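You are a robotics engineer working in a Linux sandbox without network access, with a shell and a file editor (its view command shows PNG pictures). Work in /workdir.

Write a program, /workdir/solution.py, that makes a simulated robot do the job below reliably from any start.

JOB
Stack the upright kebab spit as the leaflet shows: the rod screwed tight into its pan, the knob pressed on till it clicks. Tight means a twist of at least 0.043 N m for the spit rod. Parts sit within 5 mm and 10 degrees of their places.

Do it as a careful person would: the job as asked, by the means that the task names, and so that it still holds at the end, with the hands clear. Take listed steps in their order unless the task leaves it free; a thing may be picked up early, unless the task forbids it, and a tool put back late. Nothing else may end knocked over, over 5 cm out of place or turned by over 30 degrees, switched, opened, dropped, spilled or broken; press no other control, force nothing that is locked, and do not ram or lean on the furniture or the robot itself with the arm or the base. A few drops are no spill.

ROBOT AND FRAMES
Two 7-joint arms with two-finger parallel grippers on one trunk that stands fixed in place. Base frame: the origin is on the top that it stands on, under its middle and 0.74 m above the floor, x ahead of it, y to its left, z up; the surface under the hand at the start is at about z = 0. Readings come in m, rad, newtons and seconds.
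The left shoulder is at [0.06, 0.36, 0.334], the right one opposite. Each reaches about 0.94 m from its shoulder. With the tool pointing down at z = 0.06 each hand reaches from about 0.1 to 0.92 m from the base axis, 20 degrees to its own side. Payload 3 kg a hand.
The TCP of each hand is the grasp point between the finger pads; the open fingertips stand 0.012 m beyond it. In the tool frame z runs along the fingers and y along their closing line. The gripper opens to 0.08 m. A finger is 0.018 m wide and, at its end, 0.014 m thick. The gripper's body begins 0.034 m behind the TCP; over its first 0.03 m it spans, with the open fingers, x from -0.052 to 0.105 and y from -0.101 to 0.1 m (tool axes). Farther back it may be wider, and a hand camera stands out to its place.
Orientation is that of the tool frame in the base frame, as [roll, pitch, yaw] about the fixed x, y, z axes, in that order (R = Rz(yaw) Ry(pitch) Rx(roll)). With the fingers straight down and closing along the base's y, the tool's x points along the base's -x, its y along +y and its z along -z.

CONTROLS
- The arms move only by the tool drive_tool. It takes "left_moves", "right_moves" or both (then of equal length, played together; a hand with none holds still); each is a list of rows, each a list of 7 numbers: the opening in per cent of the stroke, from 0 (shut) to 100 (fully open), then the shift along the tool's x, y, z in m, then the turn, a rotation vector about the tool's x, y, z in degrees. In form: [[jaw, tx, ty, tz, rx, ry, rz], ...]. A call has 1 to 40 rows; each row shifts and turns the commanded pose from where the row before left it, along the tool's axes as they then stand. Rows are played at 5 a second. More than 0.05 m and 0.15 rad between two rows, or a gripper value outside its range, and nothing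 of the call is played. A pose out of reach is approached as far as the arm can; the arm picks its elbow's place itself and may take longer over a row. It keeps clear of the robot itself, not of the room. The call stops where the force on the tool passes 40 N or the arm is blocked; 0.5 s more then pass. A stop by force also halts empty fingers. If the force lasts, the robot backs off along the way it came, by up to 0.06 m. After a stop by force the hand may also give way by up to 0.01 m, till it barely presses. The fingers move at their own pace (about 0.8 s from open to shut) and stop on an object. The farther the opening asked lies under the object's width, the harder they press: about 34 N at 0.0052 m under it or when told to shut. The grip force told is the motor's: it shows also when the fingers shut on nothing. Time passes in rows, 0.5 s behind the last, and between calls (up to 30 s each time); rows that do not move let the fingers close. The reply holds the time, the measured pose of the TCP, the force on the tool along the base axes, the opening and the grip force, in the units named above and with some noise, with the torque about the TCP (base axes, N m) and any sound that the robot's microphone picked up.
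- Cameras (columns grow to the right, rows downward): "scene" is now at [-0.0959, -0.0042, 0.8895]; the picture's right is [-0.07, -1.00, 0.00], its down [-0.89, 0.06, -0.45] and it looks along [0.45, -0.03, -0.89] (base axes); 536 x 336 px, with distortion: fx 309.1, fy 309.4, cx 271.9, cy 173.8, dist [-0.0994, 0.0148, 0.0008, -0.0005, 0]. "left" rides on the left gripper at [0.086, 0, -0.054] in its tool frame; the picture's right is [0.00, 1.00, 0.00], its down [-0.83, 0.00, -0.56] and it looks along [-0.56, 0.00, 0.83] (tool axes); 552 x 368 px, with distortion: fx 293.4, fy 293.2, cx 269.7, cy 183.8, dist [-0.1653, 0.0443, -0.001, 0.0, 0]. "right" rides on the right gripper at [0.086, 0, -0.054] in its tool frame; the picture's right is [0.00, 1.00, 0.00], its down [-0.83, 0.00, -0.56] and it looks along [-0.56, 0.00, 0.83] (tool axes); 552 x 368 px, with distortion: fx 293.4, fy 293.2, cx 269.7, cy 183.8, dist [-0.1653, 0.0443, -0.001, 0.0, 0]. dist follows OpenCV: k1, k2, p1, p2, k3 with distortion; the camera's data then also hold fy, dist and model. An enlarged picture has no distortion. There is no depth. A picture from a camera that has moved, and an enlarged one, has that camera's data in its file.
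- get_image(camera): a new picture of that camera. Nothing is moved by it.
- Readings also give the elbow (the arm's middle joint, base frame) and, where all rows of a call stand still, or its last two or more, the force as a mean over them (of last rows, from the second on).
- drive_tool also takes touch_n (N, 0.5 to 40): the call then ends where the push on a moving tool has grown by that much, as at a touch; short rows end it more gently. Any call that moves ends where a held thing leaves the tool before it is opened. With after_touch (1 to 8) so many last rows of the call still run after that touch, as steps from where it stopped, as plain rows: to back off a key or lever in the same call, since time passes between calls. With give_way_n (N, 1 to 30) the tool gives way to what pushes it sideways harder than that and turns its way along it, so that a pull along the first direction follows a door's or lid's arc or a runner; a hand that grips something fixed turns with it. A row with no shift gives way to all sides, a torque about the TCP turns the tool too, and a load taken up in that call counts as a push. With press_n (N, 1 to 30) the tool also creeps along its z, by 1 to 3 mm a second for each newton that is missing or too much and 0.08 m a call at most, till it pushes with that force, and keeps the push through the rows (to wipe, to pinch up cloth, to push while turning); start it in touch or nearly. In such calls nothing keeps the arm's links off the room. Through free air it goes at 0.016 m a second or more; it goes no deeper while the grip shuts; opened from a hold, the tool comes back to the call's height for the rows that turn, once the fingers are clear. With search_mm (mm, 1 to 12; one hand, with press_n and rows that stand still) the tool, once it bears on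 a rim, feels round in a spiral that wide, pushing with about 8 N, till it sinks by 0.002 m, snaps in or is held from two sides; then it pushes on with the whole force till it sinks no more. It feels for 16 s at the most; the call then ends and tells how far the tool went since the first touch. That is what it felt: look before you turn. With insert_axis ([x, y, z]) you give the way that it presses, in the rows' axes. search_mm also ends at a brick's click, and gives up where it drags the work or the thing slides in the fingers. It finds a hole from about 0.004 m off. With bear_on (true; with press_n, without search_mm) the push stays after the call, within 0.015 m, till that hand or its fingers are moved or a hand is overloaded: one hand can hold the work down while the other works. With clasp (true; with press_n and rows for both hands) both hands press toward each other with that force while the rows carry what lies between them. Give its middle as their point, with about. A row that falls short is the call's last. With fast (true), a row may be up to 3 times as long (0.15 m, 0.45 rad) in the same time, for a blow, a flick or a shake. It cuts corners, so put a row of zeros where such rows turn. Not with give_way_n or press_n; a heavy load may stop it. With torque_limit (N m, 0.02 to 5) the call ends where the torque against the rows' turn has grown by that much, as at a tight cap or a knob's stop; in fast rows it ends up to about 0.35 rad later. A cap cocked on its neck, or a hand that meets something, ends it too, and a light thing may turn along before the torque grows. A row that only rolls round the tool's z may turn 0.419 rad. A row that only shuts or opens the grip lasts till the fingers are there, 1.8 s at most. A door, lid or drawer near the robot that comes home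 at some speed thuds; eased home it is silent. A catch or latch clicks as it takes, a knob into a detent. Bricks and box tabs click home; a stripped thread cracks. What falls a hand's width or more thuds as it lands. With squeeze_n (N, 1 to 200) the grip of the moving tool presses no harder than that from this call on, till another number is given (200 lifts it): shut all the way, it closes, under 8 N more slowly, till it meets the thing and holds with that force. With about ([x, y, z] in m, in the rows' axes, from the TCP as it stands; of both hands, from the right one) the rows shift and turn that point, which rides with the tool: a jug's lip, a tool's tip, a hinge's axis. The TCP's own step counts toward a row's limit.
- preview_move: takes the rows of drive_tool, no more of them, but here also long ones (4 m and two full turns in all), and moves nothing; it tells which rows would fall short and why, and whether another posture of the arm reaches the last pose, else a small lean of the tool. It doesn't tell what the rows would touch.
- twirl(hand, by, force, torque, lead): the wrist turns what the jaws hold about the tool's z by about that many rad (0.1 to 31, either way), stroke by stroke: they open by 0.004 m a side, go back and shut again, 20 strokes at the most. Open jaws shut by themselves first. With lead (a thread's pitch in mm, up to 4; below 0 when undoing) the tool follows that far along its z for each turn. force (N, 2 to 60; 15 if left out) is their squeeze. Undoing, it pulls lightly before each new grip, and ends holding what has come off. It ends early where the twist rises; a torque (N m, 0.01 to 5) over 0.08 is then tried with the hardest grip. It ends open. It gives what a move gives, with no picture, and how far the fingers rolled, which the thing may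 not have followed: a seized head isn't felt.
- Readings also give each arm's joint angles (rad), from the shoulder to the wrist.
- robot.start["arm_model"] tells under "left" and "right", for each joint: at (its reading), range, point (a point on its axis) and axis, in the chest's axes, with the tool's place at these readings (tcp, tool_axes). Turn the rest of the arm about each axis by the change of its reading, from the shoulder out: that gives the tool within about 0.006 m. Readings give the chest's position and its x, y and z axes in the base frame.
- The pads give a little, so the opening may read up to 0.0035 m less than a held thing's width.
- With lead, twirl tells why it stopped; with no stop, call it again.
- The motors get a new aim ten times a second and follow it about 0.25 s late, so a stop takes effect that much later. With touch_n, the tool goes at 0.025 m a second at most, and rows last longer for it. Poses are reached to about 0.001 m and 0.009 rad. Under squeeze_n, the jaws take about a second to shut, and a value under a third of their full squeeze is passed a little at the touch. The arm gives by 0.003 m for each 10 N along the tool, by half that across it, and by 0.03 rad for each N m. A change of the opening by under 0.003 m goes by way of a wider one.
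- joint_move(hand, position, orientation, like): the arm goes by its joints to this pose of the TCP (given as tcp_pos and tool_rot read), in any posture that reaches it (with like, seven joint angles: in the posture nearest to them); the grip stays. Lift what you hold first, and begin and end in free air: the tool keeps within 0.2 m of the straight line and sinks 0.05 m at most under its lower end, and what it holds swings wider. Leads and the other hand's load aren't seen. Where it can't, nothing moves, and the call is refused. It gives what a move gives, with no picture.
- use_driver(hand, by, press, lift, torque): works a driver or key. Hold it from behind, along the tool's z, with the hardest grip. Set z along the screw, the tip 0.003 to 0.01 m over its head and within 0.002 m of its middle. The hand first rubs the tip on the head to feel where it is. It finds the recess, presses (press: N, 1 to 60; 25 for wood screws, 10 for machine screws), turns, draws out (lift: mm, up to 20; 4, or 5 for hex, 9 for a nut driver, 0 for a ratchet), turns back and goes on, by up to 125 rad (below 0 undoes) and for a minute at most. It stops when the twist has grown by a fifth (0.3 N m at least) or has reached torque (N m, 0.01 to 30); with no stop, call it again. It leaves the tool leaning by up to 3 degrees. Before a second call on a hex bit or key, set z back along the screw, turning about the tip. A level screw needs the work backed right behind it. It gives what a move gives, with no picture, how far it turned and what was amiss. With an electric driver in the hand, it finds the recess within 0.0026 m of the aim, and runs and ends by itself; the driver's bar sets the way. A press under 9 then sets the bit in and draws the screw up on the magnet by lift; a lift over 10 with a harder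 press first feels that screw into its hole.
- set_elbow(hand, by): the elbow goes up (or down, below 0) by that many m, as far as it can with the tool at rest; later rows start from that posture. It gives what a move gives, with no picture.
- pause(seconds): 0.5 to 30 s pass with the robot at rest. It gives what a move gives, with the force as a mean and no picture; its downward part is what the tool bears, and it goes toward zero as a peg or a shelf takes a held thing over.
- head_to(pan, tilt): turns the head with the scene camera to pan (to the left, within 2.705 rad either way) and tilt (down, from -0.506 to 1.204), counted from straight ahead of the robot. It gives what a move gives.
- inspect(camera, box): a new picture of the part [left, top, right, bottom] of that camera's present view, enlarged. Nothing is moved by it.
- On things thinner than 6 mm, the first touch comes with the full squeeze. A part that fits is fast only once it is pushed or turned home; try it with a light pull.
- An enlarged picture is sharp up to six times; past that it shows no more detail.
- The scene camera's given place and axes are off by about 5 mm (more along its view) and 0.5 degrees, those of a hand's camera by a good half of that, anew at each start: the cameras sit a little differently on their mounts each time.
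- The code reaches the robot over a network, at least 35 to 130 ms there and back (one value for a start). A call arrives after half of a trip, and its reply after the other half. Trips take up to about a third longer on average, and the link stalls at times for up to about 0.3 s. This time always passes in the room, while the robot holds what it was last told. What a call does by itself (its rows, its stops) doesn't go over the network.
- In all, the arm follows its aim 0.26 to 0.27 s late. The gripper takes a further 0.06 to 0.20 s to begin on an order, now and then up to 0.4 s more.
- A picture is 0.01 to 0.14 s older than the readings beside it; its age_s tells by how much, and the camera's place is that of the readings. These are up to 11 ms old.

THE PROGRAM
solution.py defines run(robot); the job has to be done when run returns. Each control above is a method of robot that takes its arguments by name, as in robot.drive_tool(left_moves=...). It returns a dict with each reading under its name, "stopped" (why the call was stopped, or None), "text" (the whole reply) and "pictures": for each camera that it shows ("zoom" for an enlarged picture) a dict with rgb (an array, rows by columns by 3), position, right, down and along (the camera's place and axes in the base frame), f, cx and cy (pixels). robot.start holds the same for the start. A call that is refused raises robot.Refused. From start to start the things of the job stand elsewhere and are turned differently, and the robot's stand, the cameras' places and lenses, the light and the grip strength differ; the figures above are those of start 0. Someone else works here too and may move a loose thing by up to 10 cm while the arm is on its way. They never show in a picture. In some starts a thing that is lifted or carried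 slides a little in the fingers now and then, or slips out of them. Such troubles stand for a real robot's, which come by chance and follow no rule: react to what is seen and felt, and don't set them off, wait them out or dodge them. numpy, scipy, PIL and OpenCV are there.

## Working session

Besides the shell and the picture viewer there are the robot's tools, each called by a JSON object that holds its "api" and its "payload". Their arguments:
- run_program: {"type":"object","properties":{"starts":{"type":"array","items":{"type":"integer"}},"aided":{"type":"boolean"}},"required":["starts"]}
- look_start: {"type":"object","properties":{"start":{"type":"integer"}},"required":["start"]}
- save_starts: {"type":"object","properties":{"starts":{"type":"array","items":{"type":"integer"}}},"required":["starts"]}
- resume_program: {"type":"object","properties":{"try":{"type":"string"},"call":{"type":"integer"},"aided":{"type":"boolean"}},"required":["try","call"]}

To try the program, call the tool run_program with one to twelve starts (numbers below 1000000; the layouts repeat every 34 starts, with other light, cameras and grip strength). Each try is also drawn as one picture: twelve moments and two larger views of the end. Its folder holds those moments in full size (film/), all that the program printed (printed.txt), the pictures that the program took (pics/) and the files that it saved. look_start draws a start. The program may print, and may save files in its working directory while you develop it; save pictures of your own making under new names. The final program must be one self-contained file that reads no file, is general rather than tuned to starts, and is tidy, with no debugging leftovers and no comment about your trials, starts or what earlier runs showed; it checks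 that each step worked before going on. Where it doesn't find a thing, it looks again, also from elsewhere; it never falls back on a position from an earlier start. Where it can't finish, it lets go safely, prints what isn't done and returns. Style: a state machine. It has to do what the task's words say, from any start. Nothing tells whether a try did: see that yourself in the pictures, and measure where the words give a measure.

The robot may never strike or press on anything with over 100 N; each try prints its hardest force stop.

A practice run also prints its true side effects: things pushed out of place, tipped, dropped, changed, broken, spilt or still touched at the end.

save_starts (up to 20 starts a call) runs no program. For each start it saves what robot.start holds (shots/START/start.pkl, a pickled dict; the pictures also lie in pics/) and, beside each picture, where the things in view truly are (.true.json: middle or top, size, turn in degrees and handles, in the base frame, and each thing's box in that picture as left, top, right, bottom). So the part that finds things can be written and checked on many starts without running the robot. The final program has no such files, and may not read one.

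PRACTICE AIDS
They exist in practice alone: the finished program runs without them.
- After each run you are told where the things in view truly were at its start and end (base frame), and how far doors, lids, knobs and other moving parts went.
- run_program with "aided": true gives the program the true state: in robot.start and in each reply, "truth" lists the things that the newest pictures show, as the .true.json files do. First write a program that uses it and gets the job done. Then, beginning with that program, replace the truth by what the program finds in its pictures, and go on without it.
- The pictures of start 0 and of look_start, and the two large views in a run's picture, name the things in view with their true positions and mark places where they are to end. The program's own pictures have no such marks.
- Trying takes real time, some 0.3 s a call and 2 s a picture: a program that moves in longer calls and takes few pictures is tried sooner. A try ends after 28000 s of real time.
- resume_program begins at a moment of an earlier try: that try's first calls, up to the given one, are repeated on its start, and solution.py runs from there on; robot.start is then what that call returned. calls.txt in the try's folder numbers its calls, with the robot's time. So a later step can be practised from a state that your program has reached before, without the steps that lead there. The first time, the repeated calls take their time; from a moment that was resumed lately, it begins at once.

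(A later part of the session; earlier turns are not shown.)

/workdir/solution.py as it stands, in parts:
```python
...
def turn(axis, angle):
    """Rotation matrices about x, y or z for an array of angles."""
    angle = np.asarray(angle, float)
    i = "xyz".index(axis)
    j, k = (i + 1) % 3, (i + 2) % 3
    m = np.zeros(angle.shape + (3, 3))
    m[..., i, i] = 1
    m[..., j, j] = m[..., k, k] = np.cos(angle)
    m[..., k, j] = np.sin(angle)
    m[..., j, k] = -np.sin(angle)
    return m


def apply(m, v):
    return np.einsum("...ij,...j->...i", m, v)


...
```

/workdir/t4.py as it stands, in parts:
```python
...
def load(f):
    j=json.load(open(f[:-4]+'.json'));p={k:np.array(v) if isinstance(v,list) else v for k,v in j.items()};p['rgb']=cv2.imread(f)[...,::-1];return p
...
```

View /workdir/tmp/a.png

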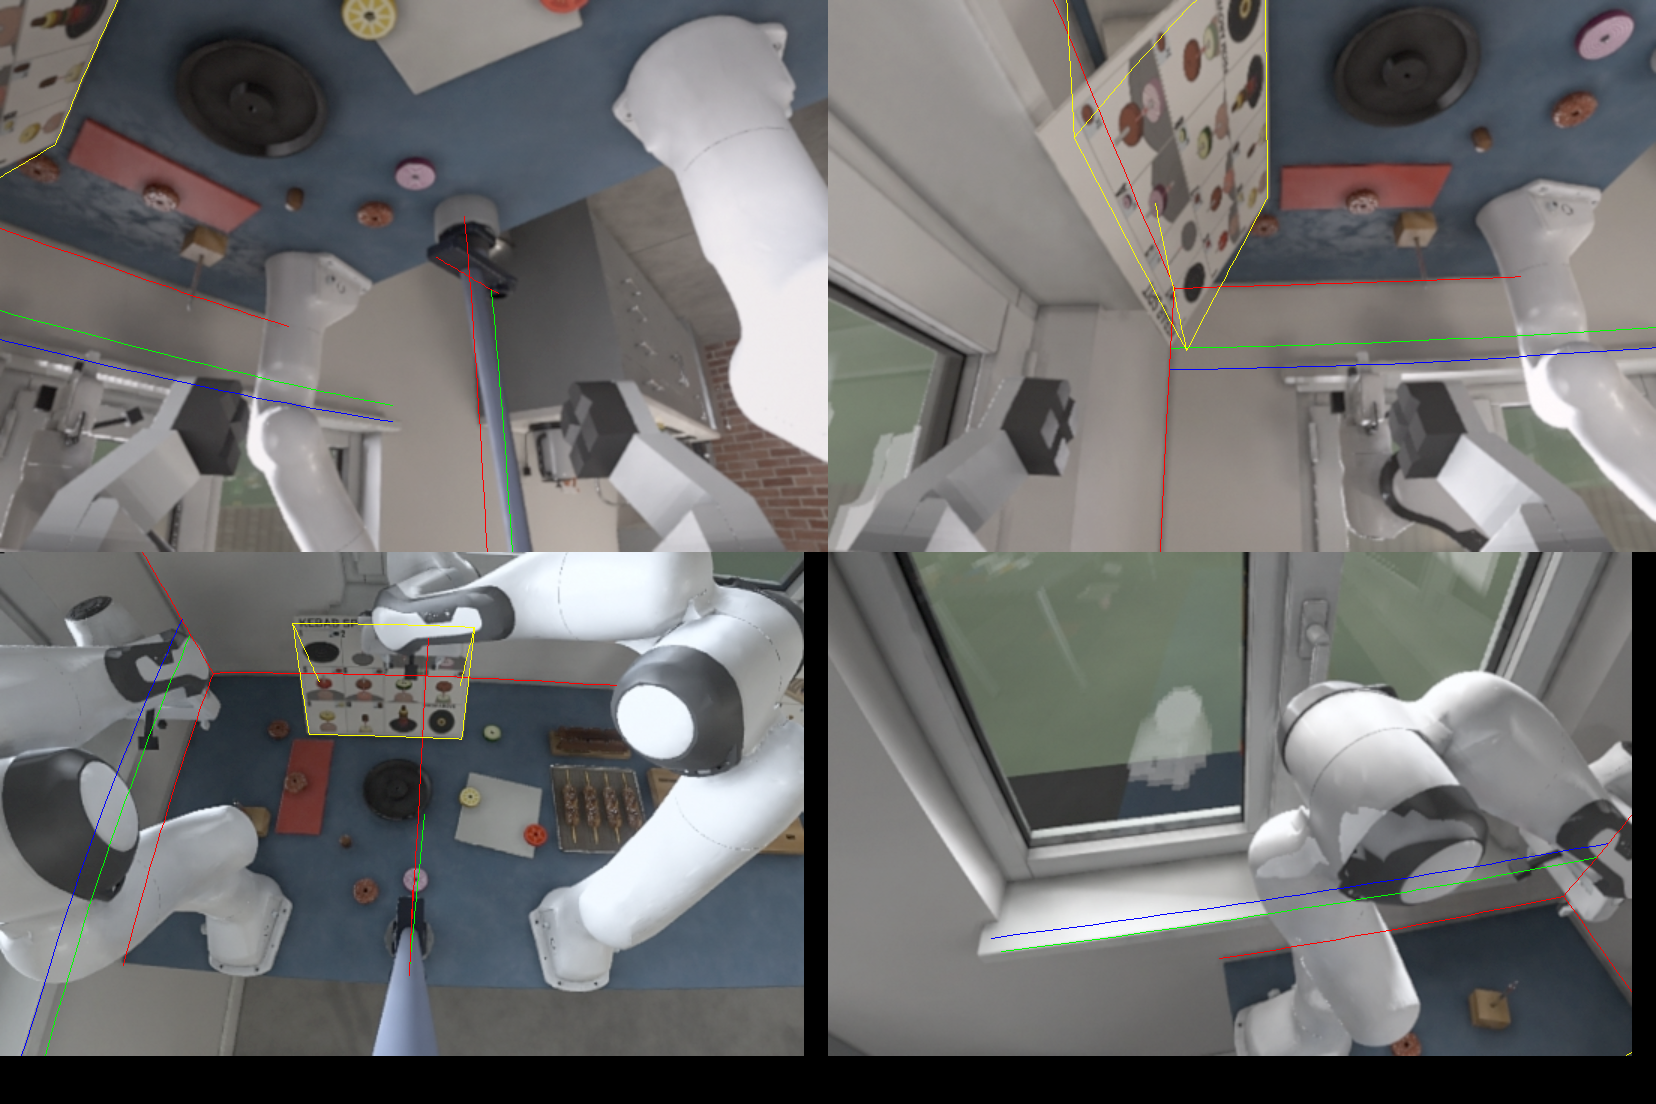

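```bash
cd /workdir
cat > src/a_head.py <<'E'
"""Stack the kebab spit: screw the rod into its pan, thread the slices on it, click the knob on."""
import math
from dataclasses import dataclass

import cv2
import numpy as np
from scipy.optimize import least_squares
from scipy.spatial.transform import Rotation

UP = np.array([0.0, 0.0, 1.0])


class Retry(Exception):
    """A step did not work; the state machine decides how to go on."""


# ---------------------------------------------------------------- geometry

def turn(axis, angle):
    """Rotation matrices about x, y or z for an array of angles."""
    angle = np.asarray(angle, float)
    i = "xyz".index(axis)
    j, k = (i + 1) % 3, (i + 2) % 3
    m = np.zeros(angle.shape + (3, 3))
    m[..., i, i] = 1
    m[..., j, j] = m[..., k, k] = np.cos(angle)
    m[..., k, j] = np.sin(angle)
    m[..., j, k] = -np.sin(angle)
    return m


def apply(m, v):
    return np.einsum("...ij,...j->...i", m, v)


def transposed(m):
    return np.swapaxes(m, -1, -2)


def unit(v):
    return v / (np.linalg.norm(v, axis=-1, keepdims=True) + 1e-12)


def angle_between(a, b):
    return math.acos(float(np.clip(unit(a) @ unit(b), -1, 1)))


def swing(a, b):
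    """The smallest rotation that takes direction a to direction b."""
    return Rotation.from_rotvec(unit(np.cross(a, b)) * angle_between(a, b)).as_matrix()


def pointing_down(yaw, lean=0.0):
    """Tool rotation with the hand camera looking towards yaw and the fingers leaning that way too."""
    return turn("z", yaw) @ np.diag([-1.0, 1.0, -1.0]) @ turn("y", -np.asarray(lean))


E
cat > src/c_plan.py <<'E'
# ---------------------------------------------------------------- arms and room

UPPER_ARM = np.array([0.0825, 0.0, 0.316])
FOREARM = np.array([-0.0825, 0.0, 0.384])
WRIST_TO_TCP = np.array([-0.088, 0.0, 0.207])
REST = np.array([0.0, -0.55, 0.0, 1.5, 0.0, 1.3, 0.0])
STROKE = 0.08
FINGERTIP = 0.012
PALM = 0.034

# Balls (x, y, z, radius) that cover each link, from the foot to the hand, in the link's own frame.
LINK_BALLS = [
    [(-0.09, 0, -0.28, 0.085), (-0.01, 0, -0.27, 0.08)],
    [(0, -0.074, 0, 0.056), (0, -0.03, 0, 0.058), (0, -0.03, -0.065, 0.058), (0, 0, -0.12, 0.058),
     (0, 0, -0.18, 0.058)],
    [(0, 0.03, 0, 0.058), (0, 0.074, 0, 0.056), (0, 0.03, 0.065, 0.058), (0, 0, 0.12, 0.058), (0, 0, 0.17, 0.058)],
    [(0, 0, 0.215, 0.058), (0.02, 0.015, 0.26, 0.058), (0.0825, 0.06, 0.316, 0.054), (0.0825, 0.02, 0.316, 0.056)],
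    [(0, -0.02, 0, 0.056), (0, -0.06, 0, 0.054), (-0.06, -0.015, 0.055, 0.058), (-0.0825, 0, 0.1, 0.058),
     (-0.0825, 0, 0.159, 0.056)],
    [(0, 0.04, -0.18, 0.048), (0, 0.075, -0.125, 0.04), (0, 0.088, -0.065, 0.04), (0, 0.035, 0, 0.054),
     (0, 0.08, 0, 0.052)],
    [(0, -0.01, 0, 0.05), (-0.088, 0, -0.035, 0.048), (-0.088, 0, 0.015, 0.048), (-0.04, 0, -0.02, 0.05)],
    [(0, 0, -0.135, 0.047), (0, -0.06, -0.125, 0.03), (-0.06, 0, -0.125, 0.03), (0.088, 0, -0.064, 0.025),
     (0.055, 0, -0.09, 0.022), (-0.032, 0, -0.064, 0.022)]
    + [(0, y, z, r) for y in (-0.078, -0.04, 0, 0.04, 0.078) for z, r in ((-0.058, 0.025), (-0.088, 0.031))],
]
MAST_BALLS = np.array([(0, 0, 0.02, 0.06), (0.05, 0, 0.11, 0.035), (-0.05, 0, 0.11, 0.04), (-0.12, 0, 0.9, 0.11)]
                      + [(-0.13 * s, 0, 0.09 + 0.72 * s, 0.04) for s in np.linspace(0, 1, 15)])


class Chain:
    """Kinematics of one arm. Every method takes arrays of postures."""

    def __init__(self, model, chest):
        self.signs = np.where(np.arange(7) % 2, 1.0, np.sign(model["axis"][0][2]))
        self.shoulder = np.add(chest, model["point"][0])
        self.low, self.high = np.array(model["range"]).T

    def frames(self, q):
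        q = np.asarray(q, float) * self.signs
        rots = [np.broadcast_to(np.eye(3), q.shape[:-1] + (3, 3))]
        for i, axis in enumerate("zyzyzyz"):
            rots.append(rots[-1] @ turn(axis, q[..., i]))
        elbow = self.shoulder + rots[3] @ UPPER_ARM
        wrist = elbow + rots[4] @ FOREARM
        shoulder = np.broadcast_to(self.shoulder, elbow.shape)
        return [shoulder] * 4 + [elbow, wrist, wrist, wrist + rots[6] @ WRIST_TO_TCP], rots

    def pose(self, q):
        origins, rots = self.frames(q)
        return origins[7], rots[7]

    def balls(self, q, extra=()):
        """Centres, radii and link numbers of the arm's balls; the extra ones ride on the tool as link 8."""
        origins, rots = self.frames(q)
        groups = [np.reshape(g, (-1, 4)) for g in LINK_BALLS + [extra]]
        centres = [o[..., None, :] + g[:, :3] @ transposed(r)
                   for o, r, g in zip(origins + origins[7:], rots + rots[7:], groups)]
        links = np.repeat(np.arange(9), [len(g) for g in groups])
        return np.concatenate(centres, -2), np.concatenate(groups)[:, 3], links

    def solve(self, position, rotation, q7, branch):
        """Postures for tool poses, given the last joint and one of four branches; NaN where there is none."""
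        q7 = q7 * self.signs[6]
        r6 = rotation @ turn("z", -q7)
        wrist = position - self.shoulder - r6 @ WRIST_TO_TCP
        a, b = np.linalg.norm(UPPER_ARM), np.linalg.norm(FOREARM)
        straight = math.atan2(UPPER_ARM[0], UPPER_ARM[2]) - math.atan2(FOREARM[0], FOREARM[2])
        with np.errstate(invalid="ignore"):
            q4 = straight + np.arccos(((wrist ** 2).sum(-1) - a * a - b * b) / (2 * a * b))
            v4 = -(turn("y", -q4) @ UPPER_ARM + FOREARM)
            v6 = -apply(transposed(r6), wrist)
            q5 = np.arcsin(-v6[..., 1] / v4[..., 0])
        q5 = np.where(branch % 2, np.sign(q5) * np.pi - q5, q5)
        q6 = np.arctan2(v4[..., 0] * np.cos(q5), v4[..., 2]) - np.arctan2(v6[..., 0], v6[..., 2])
        q6 = (q6 + 1.5) % (2 * np.pi) - 1.5
        r3 = r6 @ turn("y", -q6) @ turn("z", -q5) @ turn("y", -q4)
        sign = np.where(branch // 2, -1.0, 1.0)
        q1 = np.arctan2(sign * r3[..., 1, 2], sign * r3[..., 0, 2])
        q2 = sign * np.arccos(np.clip(r3[..., 2, 2], -1, 1))
        q3 = np.arctan2(sign * r3[..., 2, 1], -sign * r3[..., 2, 0])
        return np.stack(np.broadcast_arrays(q1, q2, q3, q4, q5, q6, q7), -1) * self.signs

    def slack(self, q):
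        """How far the joints are from their ends and the elbow from being stretched."""
        return np.nan_to_num(np.minimum(np.minimum(q - self.low, self.high - q).min(-1), (q[..., 3] - 0.6) / 2), nan=-1)

    def nearest(self, position, rotation, q):
        """The posture for a tool pose that lies nearest to q, or None."""
        options = self.solve(position, rotation, q[6] + np.linspace(-0.6, 0.6, 81)[:, None], np.arange(4)).reshape(-1, 7)
        options = options[self.slack(options) > 0.04]
        if not len(options):
            return None
        return options[np.argmin(np.linalg.norm(options - q, axis=1) + 0.02 / self.slack(options))]


def ball_gap(centres, radii, other_centres, other_radii):
    """The least distance between two sets of balls."""
    squares = ((centres ** 2).sum(-1)[..., None] + (other_centres ** 2).sum(-1)[..., None, :]
               - 2 * centres @ transposed(other_centres))
    return (np.sqrt(np.maximum(squares, 0)) - radii[:, None] - other_radii).min((-1, -2))


class Room:
    """What the arms have to keep clear of, as the survey found it."""
    SILL = 0.03
    CLUTTER_HEIGHT = 0.056
    LEAFLET_WIDTH, LEAFLET_DEPTH, LEAFLET_HEIGHT = 0.42, 0.2, 0.27
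    LEAFLET_FACE = unit(np.array([-0.265, 0.0, 0.14]))

    def __init__(self, side_wall, back_wall, leaflet, clutter=None):
        self.side_wall, self.back_wall, self.leaflet, self.clutter = side_wall, back_wall, leaflet, clutter
        self.posts = []

    def gap(self, centres, radii, links):
        """The least distance from the arm's balls to the walls, the leaflet, the table and what stands on it."""
        x, y, z = np.moveaxis(centres, -1, 0)
        sill = self.SILL * np.clip((z + radii - 0.1) / 0.05, 0, 1) * np.clip((0.32 - z + radii) / 0.05, 0, 1)
        gaps = [self.side_wall - sill - y, self.back_wall - sill - x]
        front, middle = self.leaflet
        gaps.append(np.max([(x - front) * self.LEAFLET_FACE[0] + z * self.LEAFLET_FACE[2], z - self.LEAFLET_HEIGHT,
                            np.abs(y - middle) - self.LEAFLET_WIDTH / 2, x - front - self.LEAFLET_DEPTH], 0))
        low = [z]
        if self.clutter is not None:
            low.append(np.hypot(self.clutter(x, y), np.maximum(z - self.CLUTTER_HEIGHT, 0)))
        for px, py, radius, top in self.posts:
            low.append(np.hypot(np.maximum(np.hypot(x - px, y - py) - radius, 0), np.maximum(z - top, 0)))
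        gaps.append(np.where(links >= 3, np.min(low, 0), np.inf))
        return np.where(links >= 1, np.min(gaps, 0) - radii, np.inf).min(-1)


class Planner:
    """Chooses postures and paths for one arm while the other one stands at a given posture."""
    TIGHT, ROOMY = 0.006, 0.03

    def __init__(self, chain, room, other_balls):
        self.chain, self.room = chain, room
        self.fixed = (np.concatenate([other_balls[0], MAST_BALLS[:, :3]]),
                      np.concatenate([other_balls[1], MAST_BALLS[:, 3]]))
        self.random = np.random.default_rng(0)

    def clearance(self, q, extra=()):
        centres, radii, links = self.chain.balls(q, extra)
        gap = self.room.gap(centres, radii, links)
        moving = links >= 2
        gap = np.minimum(gap, ball_gap(centres[..., moving, :], radii[moving], *self.fixed) - 0.012)
        for outer, inner in ((links >= 6, links <= 2), (links == 5, links <= 1), (links >= 7, (links == 3) | (links == 4))):
            gap = np.minimum(gap, ball_gap(centres[..., outer, :], radii[outer], centres[..., inner, :], radii[inner]) - 0.012)
        return gap

    def postures(self, positions, rotations, costs, near, extra=(), pull=0.25):
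        """Yields (cost, pose number, posture) for the tool poses given, the best first, one posture for each pose."""
        q7 = np.arange(self.chain.low[6] + 0.1, self.chain.high[6] - 0.1, 0.1)
        q = self.chain.solve(positions[:, None, None], rotations[:, None, None], q7[:, None], np.arange(4))
        number = np.broadcast_to(np.arange(len(positions))[:, None, None], q.shape[:-1]).ravel()
        q = q.reshape(-1, 7)
        usable = self.chain.slack(q) > 0.06
        q, number = q[usable], number[usable]
        cost = (np.asarray(costs)[number] + 0.1 / self.chain.slack(q) + 0.35 * q[:, 4] ** 2 + 0.2 * q[:, 2] ** 2
                + pull * np.linalg.norm(q - near, axis=1))
        order = np.argsort(cost)
        seen = set()
        for batch in np.array_split(order, len(order) // 2500 + 1):
            if not len(batch):
                return
            gap = self.clearance(q[batch], extra)
            batch, gap = batch[gap > self.TIGHT], gap[gap > self.TIGHT]
            total = cost[batch] + 0.02 / np.minimum(gap, 0.06)
            for i in np.argsort(total):
                if number[batch[i]] not in seen:
                    seen.add(number[batch[i]])
                    yield total[i], number[batch[i]], q[batch[i]]

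    def follow(self, q, shift, extra=()):
        """The posture that a straight shift of the tool leads to from q, or None if the way is not clear."""
        position, rotation = self.chain.pose(q)
        steps = math.ceil(np.linalg.norm(shift) / 0.015)
        for i in range(1, steps + 1):
            after = self.chain.nearest(position + shift * i / steps, rotation, q)
            if after is None or np.abs(after - q).max() > 0.3 or self.clearance(after, extra) < self.TIGHT:
                return None
            q = after
        return q

    def path(self, start, goal, extra=()):
        """Postures that lead from start to goal in straight joint moves, or None."""
        ends = np.array([start, goal])
        end_gaps = self.clearance(ends, extra) - 0.004

        def free(a, b):
            q = np.linspace(a, b, 2 + int(np.abs(b - a).max() / 0.03))
            needed = (end_gaps + 0.03 * np.linalg.norm(q[:, None] - ends, axis=-1)).min(-1)
            return bool((self.clearance(q, extra) >= np.minimum(needed, self.ROOMY)).all())

        if free(start, goal):
            return [goal]
        for spread in (0.12, 0.25, 0.5, 0.9):
            for stops in (1, 2, 3):
                middles = np.linspace(start, goal, stops + 2)[1:-1]
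                vias = middles + spread * (self.random.normal(size=(1500, 1, 7)) + 0.6 * self.random.normal(size=(1500, stops, 7)))
                vias = vias[(self.chain.slack(vias) > 0.08).all(1)]
                if not len(vias):
                    continue
                vias = vias[(self.clearance(vias, extra) > self.ROOMY).all(1)]
                routes = [np.vstack([start, v, goal]) for v in vias]
                routes.sort(key=lambda r: np.linalg.norm(np.diff(r, axis=0), axis=1).sum())
                for route in routes[:60]:
                    if all(free(a, b) for a, b in zip(route, route[1:])):
                        return list(route[1:])
        return None


E
cat > t5.py <<'E'
import pickle,json,time,sys
for f in ['a_head','c_plan']: exec(open(f'src/{f}.py').read())
np.set_printoptions(precision=2,suppress=True,linewidth=170)
def truth(i):
    T={}
    for c in ['scene','left','right']:
        for t in json.load(open(f'shots/{i}/pics/000_{c}.true.json'))['things']: T[t['name']+(str(t['centre']) if 'patty' in t['name'] else '')]=t
    return T
if __name__=='__main__':
  for i in range(20):
    d=pickle.load(open(f'shots/{i}/start.pkl','rb'));T=truth(i)
    ch={h:Chain(d['arm_model'][h],d['chest position']) for h in ('left','right')}
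    lf=T['leaflet']['centre'];room=Room(max(0.53,lf[1]+0.55),0.73,(lf[0]-0.0965,lf[1]))
    hold=T['rod holder']['centre'];pan=T['spit drip pan']['centre']
    pl={h:Planner(ch[h],room,ch[o].balls(REST)[:2]) for h,o in (('left','right'),('right','left'))}
    for n,t in T.items():
        if not any(k in n for k in('slice','patty','spit rod','knob')):continue
        room.posts=[(*hold[:2],0.04,0.04)]+([] if 'rod' in n else [(*pan[:2],0.03,0.15)])
        p=np.array([*t['centre'][:2],0.118 if 'rod' in n else t['foot_top_z'][0]+0.014])
        yaw,lean=[a.ravel() for a in np.meshgrid(np.radians(np.arange(0,360,10)),np.radians([0,-12,12,-24,24,-36,36]))]
        R=pointing_down(yaw,lean);res=[];t0=time.time()
        for h in ch:
            for c,k,q in pl[h].postures(np.tile(p,(len(R),1)),R,5*np.abs(lean),np.array([0,0,0,2.2,0,1,0])):
                top=pl[h].follow(q,np.array([0,0,0.06]))
                if top is not None: res.append((c,h,np.degrees(yaw[k]),np.degrees(lean[k]),q,pl[h].clearance(q),top));break
        t1=time.time()
        if not res: print(i,n,p,'NONE');continue
        c,h,y,l,q,g,top=min(res,key=lambda r:r[0])
        path=pl[h].path(REST,top)
        if c>2.2 or path is None or len(path)>1: print(i,n[:10],p,h,f'c{c:.1f} yaw{y:.0f} lean{l:.0f} gap{g:.3f}',q,'path',path and len(path),f'{t1-t0:.1f}s {time.time()-t1:.1f}s')
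E
python3 t5.py
```

```text
0 tomato sli [ 0.24 -0.33  0.02] left c1.3 yaw230 lean0 gap0.035 [ 1.19  0.94  0.16  1.48 -0.19  0.75 -0.85] path None 0.7s 6.4s
0 zucchini s [ 0.36 -0.4   0.01] right c2.2 yaw350 lean-12 gap0.046 [-0.18  0.28  0.04  2.82 -0.01  0.25  0.05] path 1 0.9s 0.0s
0 kefta patt [0.43 0.02 0.01] left c1.0 yaw320 lean0 gap0.044 [ 0.93  0.52 -0.15  2.35  0.26  0.29 -0.15] path None 0.6s 6.1s
0 lemon slic [ 0.37 -0.32  0.02] left c1.1 yaw290 lean0 gap0.055 [ 1.11  1.05  0.05  1.23 -0.06  0.86 -0.05] path None 0.7s 6.0s
0 spit knob [ 0.42 -0.14  0.01] left c0.9 yaw320 lean0 gap0.045 [ 0.94  0.73  0.01  1.9  -0.01  0.51  0.25] path None 0.7s 5.8s
1 onion slic [ 0.56 -0.32  0.01] right c2.4 yaw110 lean0 gap0.011 [-0.01  0.53  0.07  2.33 -0.13  0.29 -1.75] path 3 0.5s 1.5s
1 kefta patt [0.48 0.24 0.01] right c1.4 yaw90 lean0 gap0.031 [ 0.88  1.05  0.11  1.28 -0.13  0.82 -0.55] path 3 0.7s 1.2s
1 tomato sli [ 0.18 -0.06  0.01] left c1.4 yaw290 lean0 gap0.025 [ 1.24  0.43  0.04  2.55 -0.1   0.16  0.15] path None 0.7s 5.7s
1 zucchini s [ 0.38 -0.28  0.02] left c1.0 yaw300 lean0 gap0.055 [ 1.12  0.93 -0.02  1.47  0.02  0.74  0.05] path None 0.8s 5.7s
1 spit knob [0.48 0.02 0.01] left c1.2 yaw340 lean0 gap0.026 [ 0.67  0.58  0.01  2.22 -0.02  0.35  0.35] path None 0.8s 5.2s
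2 kefta patt [0.29 0.41 0.01] right c2.9 yaw130 lean12 gap0.033 [ 1.13  1.26  0.24  0.93 -0.05  0.87 -1.05] path 2 0.8s 0.3s
2 kefta patt [0.15 0.09 0.01] right c1.8 yaw180 lean0 gap0.022 [ 0.74  0.55  0.5   2.42 -0.85  0.34 -1.15] path 3 0.8s 1.4s
3 onion slic [ 0.33 -0.1   0.01] left c1.0 yaw270 lean0 gap0.040 [ 0.97  0.57  0.06  2.23 -0.1   0.34 -0.45] path None 0.8s 6.7s
3 tomato sli [ 0.23 -0.13  0.01] left c1.0 yaw280 lean0 gap0.039 [ 1.02  0.56  0.18  2.27 -0.3   0.33  0.05] path None 1.0s 6.1s
3 kefta patt [0.62 0.28 0.01] left c4.6 yaw320 lean24 gap0.011 [-0.35  0.71  0.48  2.27  0.32 -0.11 -1.05] path None 0.4s 4.7s
3 zucchini s [ 0.27 -0.35  0.01] left c1.2 yaw320 lean0 gap0.047 [ 1.21  1.05  0.11  1.28 -0.13  0.83  0.65] path None 0.9s 5.6s
3 kefta patt [ 0.43 -0.04  0.01] left c0.9 yaw320 lean0 gap0.046 [ 0.79  0.59  0.03  2.19 -0.04  0.36  0.15] path None 0.8s 6.0s
3 lemon slic [0.44 0.07 0.01] left c0.9 yaw340 lean0 gap0.047 [ 0.8   0.49 -0.11  2.42  0.21  0.24  0.15] path None 0.9s 5.9s
3 spit knob [ 0.21 -0.24  0.01] left c1.1 yaw250 lean0 gap0.042 [ 1.17  0.74  0.16  1.9  -0.21  0.52 -0.45] path None 0.7s 6.2s
4 kefta patt [ 0.19 -0.04  0.01] left c1.2 yaw300 lean0 gap0.033 [ 1.23  0.41  0.02  2.59 -0.05  0.14  0.25] path 2 0.7s 0.2s
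4 kefta patt [0.18 0.11 0.01] right c1.3 yaw90 lean0 gap0.036 [ 0.79  0.56  0.42  2.36 -0.7   0.34  0.25] path 2 0.8s 0.3s
4 zucchini s [ 0.13 -0.19  0.01] left c2.2 yaw250 lean12 gap0.033 [ 1.18  0.62  0.22  2.26 -0.12  0.1  -0.45] path 1 0.8s 0.0s
4 kefta patt [0.53 0.36 0.01] left c0.9 yaw40 lean0 gap0.045 [ 0.12  0.47 -0.09  2.45  0.19  0.22  0.55] path 2 0.5s 0.2s
5 onion slic [ 0.03 -0.22  0.01] left c3.4 yaw270 lean12 gap0.012 [ 1.48  0.64  0.09  2.18 -0.39  0.12  0.35] path 3 0.6s 7.4s
5 kefta patt [0.14 0.06 0.01] right c2.8 yaw170 lean12 gap0.021 [ 0.62  0.54  0.57  2.55 -0.4   0.2  -1.45] path 4 0.7s 2.6s
5 tomato sli [ 0.12 -0.18  0.01] left c2.3 yaw240 lean12 gap0.033 [ 1.19  0.61  0.24  2.28  0.03  0.11 -0.75] path 1 0.8s 0.0s
5 spit knob [0.43 0.04 0.01] left c1.4 yaw340 lean0 gap0.021 [ 0.73  0.51 -0.01  2.36  0.02  0.27  0.35] path 2 0.7s 0.2s
6 kefta patt [0.23 0.33 0.02] right c2.8 yaw180 lean12 gap0.029 [ 0.81  1.1   0.64  1.39 -0.48  0.9  -1.65] path 1 0.9s 0.0s
6 spit rod [0.31 0.43 0.12] right c3.0 yaw90 lean12 gap0.041 [ 0.96  1.21  0.59  0.87 -0.56  0.99 -0.15] path 1 0.4s 0.0s
7 kefta patt [0.41 0.33 0.01] right c1.8 yaw140 lean0 gap0.031 [ 1.09  1.19  0.    0.99 -0.    0.96 -1.35] path 2 0.8s 0.2s
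7 tomato sli [ 0.26 -0.23  0.02] left c0.9 yaw290 lean0 gap0.049 [ 1.1   0.73  0.15  1.88 -0.19  0.55  0.15] path None 0.8s 5.4s
7 kefta patt [ 0.46 -0.09  0.01] left c1.0 yaw340 lean0 gap0.039 [ 0.88  0.69 -0.04  1.97  0.06  0.48  0.45] path None 0.8s 5.5s
7 zucchini s [ 0.2  -0.34  0.01] left c3.6 yaw220 lean12 gap0.011 [ 1.13  0.94  0.25  1.56 -0.02  0.58 -1.15] path None 0.9s 5.7s
7 lemon slic [ 0.3  -0.36  0.02] left c1.2 yaw290 lean0 gap0.055 [ 1.2   1.09  0.06  1.17 -0.07  0.89  0.05] path None 0.7s 5.4s
8 kefta patt [0.28 0.44 0.01] left c4.3 yaw120 lean12 gap0.017 [-0.07  0.42  0.21  2.83  1.68 -0.25  0.55] path 3 0.5s 1.7s
8 kefta patt [0.54 0.31 0.01] left c1.0 yaw330 lean0 gap0.033 [ 0.15  0.49 -0.03  2.41  0.05  0.24 -0.45] path 2 0.5s 0.2s
9 kefta patt [0.59 0.45 0.01] left c2.5 yaw300 lean12 gap0.023 [-0.59  0.62  0.36  2.25  0.    0.26 -1.35] path 3 0.4s 1.0s
10 onion slic [ 0.14 -0.19  0.01] left c2.2 yaw250 lean12 gap0.033 [ 1.16  0.63  0.22  2.25 -0.14  0.11 -0.45] path None 0.9s 5.2s
10 tomato sli [ 0.32 -0.26  0.02] left c0.9 yaw300 lean0 gap0.055 [ 1.14  0.83  0.04  1.67 -0.04  0.64  0.15] path None 0.9s 5.6s
10 zucchini s [ 0.27 -0.41  0.01] left c2.6 yaw300 lean12 gap0.033 [ 1.3   1.16  0.03  1.12 -0.13  0.66  0.35] path None 0.6s 5.0s
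10 kefta patt [0.42 0.29 0.01] right c1.2 yaw60 lean0 gap0.047 [ 1.02  1.06  0.06  1.24 -0.07  0.84  0.05] path 2 0.6s 0.2s
10 spit rod [0.24 0.32 0.12] right c2.3 yaw140 lean0 gap0.022 [ 0.56  1.11  1.05  1.48 -1.01  1.16 -0.65] path 1 0.6s 0.0s
11 kefta patt [0.29 0.41 0.01] right c3.2 yaw60 lean12 gap0.020 [ 1.09  1.25  0.33  0.99 -0.49  0.76  0.45] path 1 0.7s 0.0s
11 kefta patt [0.2  0.1  0.01] right c1.2 yaw90 lean0 gap0.040 [ 0.83  0.54  0.35  2.37 -0.61  0.32  0.15] path 3 1.0s 1.1s
11 spit knob [ 0.36 -0.02  0.01] right c1.1 yaw30 lean0 gap0.036 [ 0.83  0.45  0.01  2.5  -0.03  0.19  0.35] path 4 0.8s 2.4s
12 onion slic [ 0.13 -0.01  0.01] left c4.8 yaw150 lean24 gap0.012 [ 0.59  0.49  0.6   2.55 -0.03  0.51 -2.45] path 1 0.5s 0.0s
12 kefta patt [0.1  0.1  0.01] right c3.0 yaw200 lean12 gap0.023 [ 0.45  0.76  0.83  2.35 -0.83  0.53 -1.55] path 3 0.6s 1.1s
12 kefta patt [0.53 0.38 0.01] left c1.4 yaw270 lean0 gap0.027 [-0.11  0.48  0.04  2.43 -0.09  0.23 -1.55] path 3 0.5s 1.0s
12 zucchini s [ 0.55 -0.2   0.01] right c1.3 yaw100 lean0 gap0.026 [ 0.23  0.54  0.07  2.31 -0.12  0.3  -1.35] path 3 0.6s 1.2s
12 kefta patt [0.37 0.3  0.02] right c1.1 yaw110 lean0 gap0.055 [ 1.09  0.99  0.06  1.35 -0.07  0.8  -0.75] path 2 0.7s 0.2s
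12 spit rod [0.25 0.39 0.12] right c3.0 yaw160 lean12 gap0.025 [ 0.87  1.11  0.69  1.11 -0.45  1.08 -1.35] path 1 0.5s 0.0s
13 onion slic [ 0.33 -0.24  0.02] left c0.9 yaw290 lean0 gap0.055 [ 1.11  0.8   0.04  1.73 -0.05  0.62 -0.05] path None 0.8s 4.9s
13 tomato sli [ 0.15 -0.22  0.01] left c2.3 yaw270 lean12 gap0.032 [ 1.11  0.69  0.24  2.12 -0.56  0.17  0.25] path None 0.6s 5.1s
13 spit knob [ 0.52 -0.3   0.01] right c2.0 yaw90 lean0 gap0.014 [ 0.05  0.47  0.06  2.46 -0.12  0.22 -1.35] path 3 0.5s 0.9s
14 onion slic [ 0.41 -0.14  0.01] left c0.9 yaw310 lean0 gap0.047 [ 0.99  0.7  -0.03  1.95  0.04  0.49  0.05] path None 0.6s 4.7s
14 tomato sli [ 0.28 -0.24  0.02] left c0.9 yaw260 lean0 gap0.055 [ 1.1   0.75  0.11  1.83 -0.14  0.57 -0.45] path None 0.8s 4.8s
14 kefta patt [0.52 0.3  0.01] left c1.4 yaw40 lean0 gap0.032 [ 0.7   0.54 -0.45  2.41  0.78  0.32  0.25] path None 0.8s 5.2s
14 zucchini s [ 0.39 -0.3   0.02] left c1.1 yaw300 lean0 gap0.055 [ 1.12  1.01 -0.01  1.32  0.02  0.81  0.05] path None 0.6s 5.0s
14 lemon slic [0.39 0.02 0.01] left c1.0 yaw320 lean0 gap0.045 [ 0.94  0.47 -0.1   2.45  0.2   0.22 -0.05] path None 0.5s 4.7s
15 zucchini s [ 0.15 -0.21  0.01] left c2.2 yaw250 lean12 gap0.033 [ 1.13  0.65  0.24  2.19 -0.17  0.14 -0.45] path 1 0.7s 0.0s
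15 lemon slic [ 0.13 -0.09  0.01] left c2.7 yaw170 lean12 gap0.024 [ 1.06  0.48  0.3   2.45  0.17  0.32 -2.15] path 1 0.7s 0.0s
15 spit rod [0.3  0.42 0.12] right c2.7 yaw110 lean12 gap0.038 [ 0.97  1.12  0.49  1.01 -0.37  0.94 -0.55] path 1 0.5s 0.0s
16 onion slic [ 0.37 -0.35  0.01] left c1.5 yaw290 lean0 gap0.047 [ 1.15  1.22  0.02  0.93 -0.03  0.99 -0.05] path 2 0.9s 0.1s
16 kefta patt [0.29 0.4  0.01] right c3.1 yaw110 lean0 gap0.022 [ 1.13  1.35  0.32  0.73 -0.36  1.1  -0.55] path 1 0.6s 0.0s
16 kefta patt [0.58 0.35 0.01] left c0.9 yaw310 lean0 gap0.042 [ 0.03  0.54 -0.    2.29  0.    0.31 -0.85] path 3 0.3s 0.9s
16 kefta patt [0.41 0.46 0.01] left c3.7 yaw130 lean12 gap0.013 [ 0.62  0.47 -0.63  2.71  0.54  0.22  1.75] path 2 0.4s 0.2s
17 onion slic [ 0.28 -0.15  0.01] left c1.1 yaw310 lean0 gap0.040 [ 1.44  0.62 -0.23  2.15  0.35  0.4   0.05] path None 0.8s 4.3s
17 tomato sli [ 0.34 -0.35  0.02] left c1.3 yaw300 lean0 gap0.055 [ 1.18  1.13  0.02  1.08 -0.02  0.93  0.15] path None 0.5s 3.7s
17 kefta patt [0.55 0.27 0.01] left c1.4 yaw320 lean0 gap0.025 [ 0.53  0.54 -0.27  2.33  0.47  0.32 -0.85] path None 0.5s 3.3s
17 lemon slic [ 0.18 -0.29  0.01] left c3.3 yaw240 lean12 gap0.012 [ 1.14  0.81  0.24  1.84 -0.06  0.36 -0.75] path None 0.4s 3.6s
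17 spit knob [ 0.14 -0.13  0.01] left c1.1 yaw260 lean0 gap0.039 [ 1.34  0.51  0.06  2.36 -0.11  0.27 -0.25] path None 0.5s 3.8s
18 onion slic [ 0.32 -0.17  0.01] left c1.1 yaw290 lean0 gap0.037 [ 0.81  0.71  0.28  1.99 -0.39  0.49  0.15] path None 0.5s 3.5s
18 tomato sli [ 0.09 -0.11  0.01] left c2.6 yaw150 lean12 gap0.027 [ 0.97  0.55  0.44  2.36 -0.16  0.43 -2.15] path None 0.5s 3.5s
18 kefta patt [0.48 0.33 0.01] left c1.5 yaw50 lean0 gap0.027 [ 0.59  0.47 -0.37  2.54  0.79  0.23  0.35] path None 0.4s 3.5s
18 zucchini s [ 0.25 -0.32  0.02] left c1.2 yaw230 lean0 gap0.045 [ 1.15  0.94  0.18  1.48 -0.21  0.75 -0.85] path None 0.6s 3.7s
18 kefta patt [0.13 0.21 0.01] right c2.2 yaw130 lean12 gap0.033 [ 1.07  0.67  0.32  2.16 -0.11  0.21 -0.85] path 1 0.5s 0.0s
18 spit knob [ 0.17 -0.04  0.01] left c2.0 yaw20 lean0 gap0.017 [ 1.38  0.41 -0.04  2.61  0.14  0.13  1.55] path None 0.5s 3.5s
19 onion slic [ 0.31 -0.3   0.02] left c1.0 yaw290 lean0 gap0.055 [ 1.12  0.92  0.1   1.49 -0.12  0.74  0.05] path None 0.6s 3.4s
19 kefta patt [0.56 0.29 0.01] left c1.3 yaw10 lean0 gap0.030 [ 0.65  0.58 -0.41  2.3   0.66  0.37 -0.15] path None 0.5s 3.2s
19 tomato sli [ 0.26 -0.2   0.02] left c1.0 yaw290 lean0 gap0.041 [ 1.17  0.65  0.05  2.03 -0.07  0.47  0.05] path None 0.5s 3.7s
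19 zucchini s [ 0.54 -0.36  0.01] right c1.3 yaw100 lean0 gap0.032 [-0.08  0.49  0.06  2.41 -0.13  0.24 -1.65] path 3 0.4s 0.7s
```

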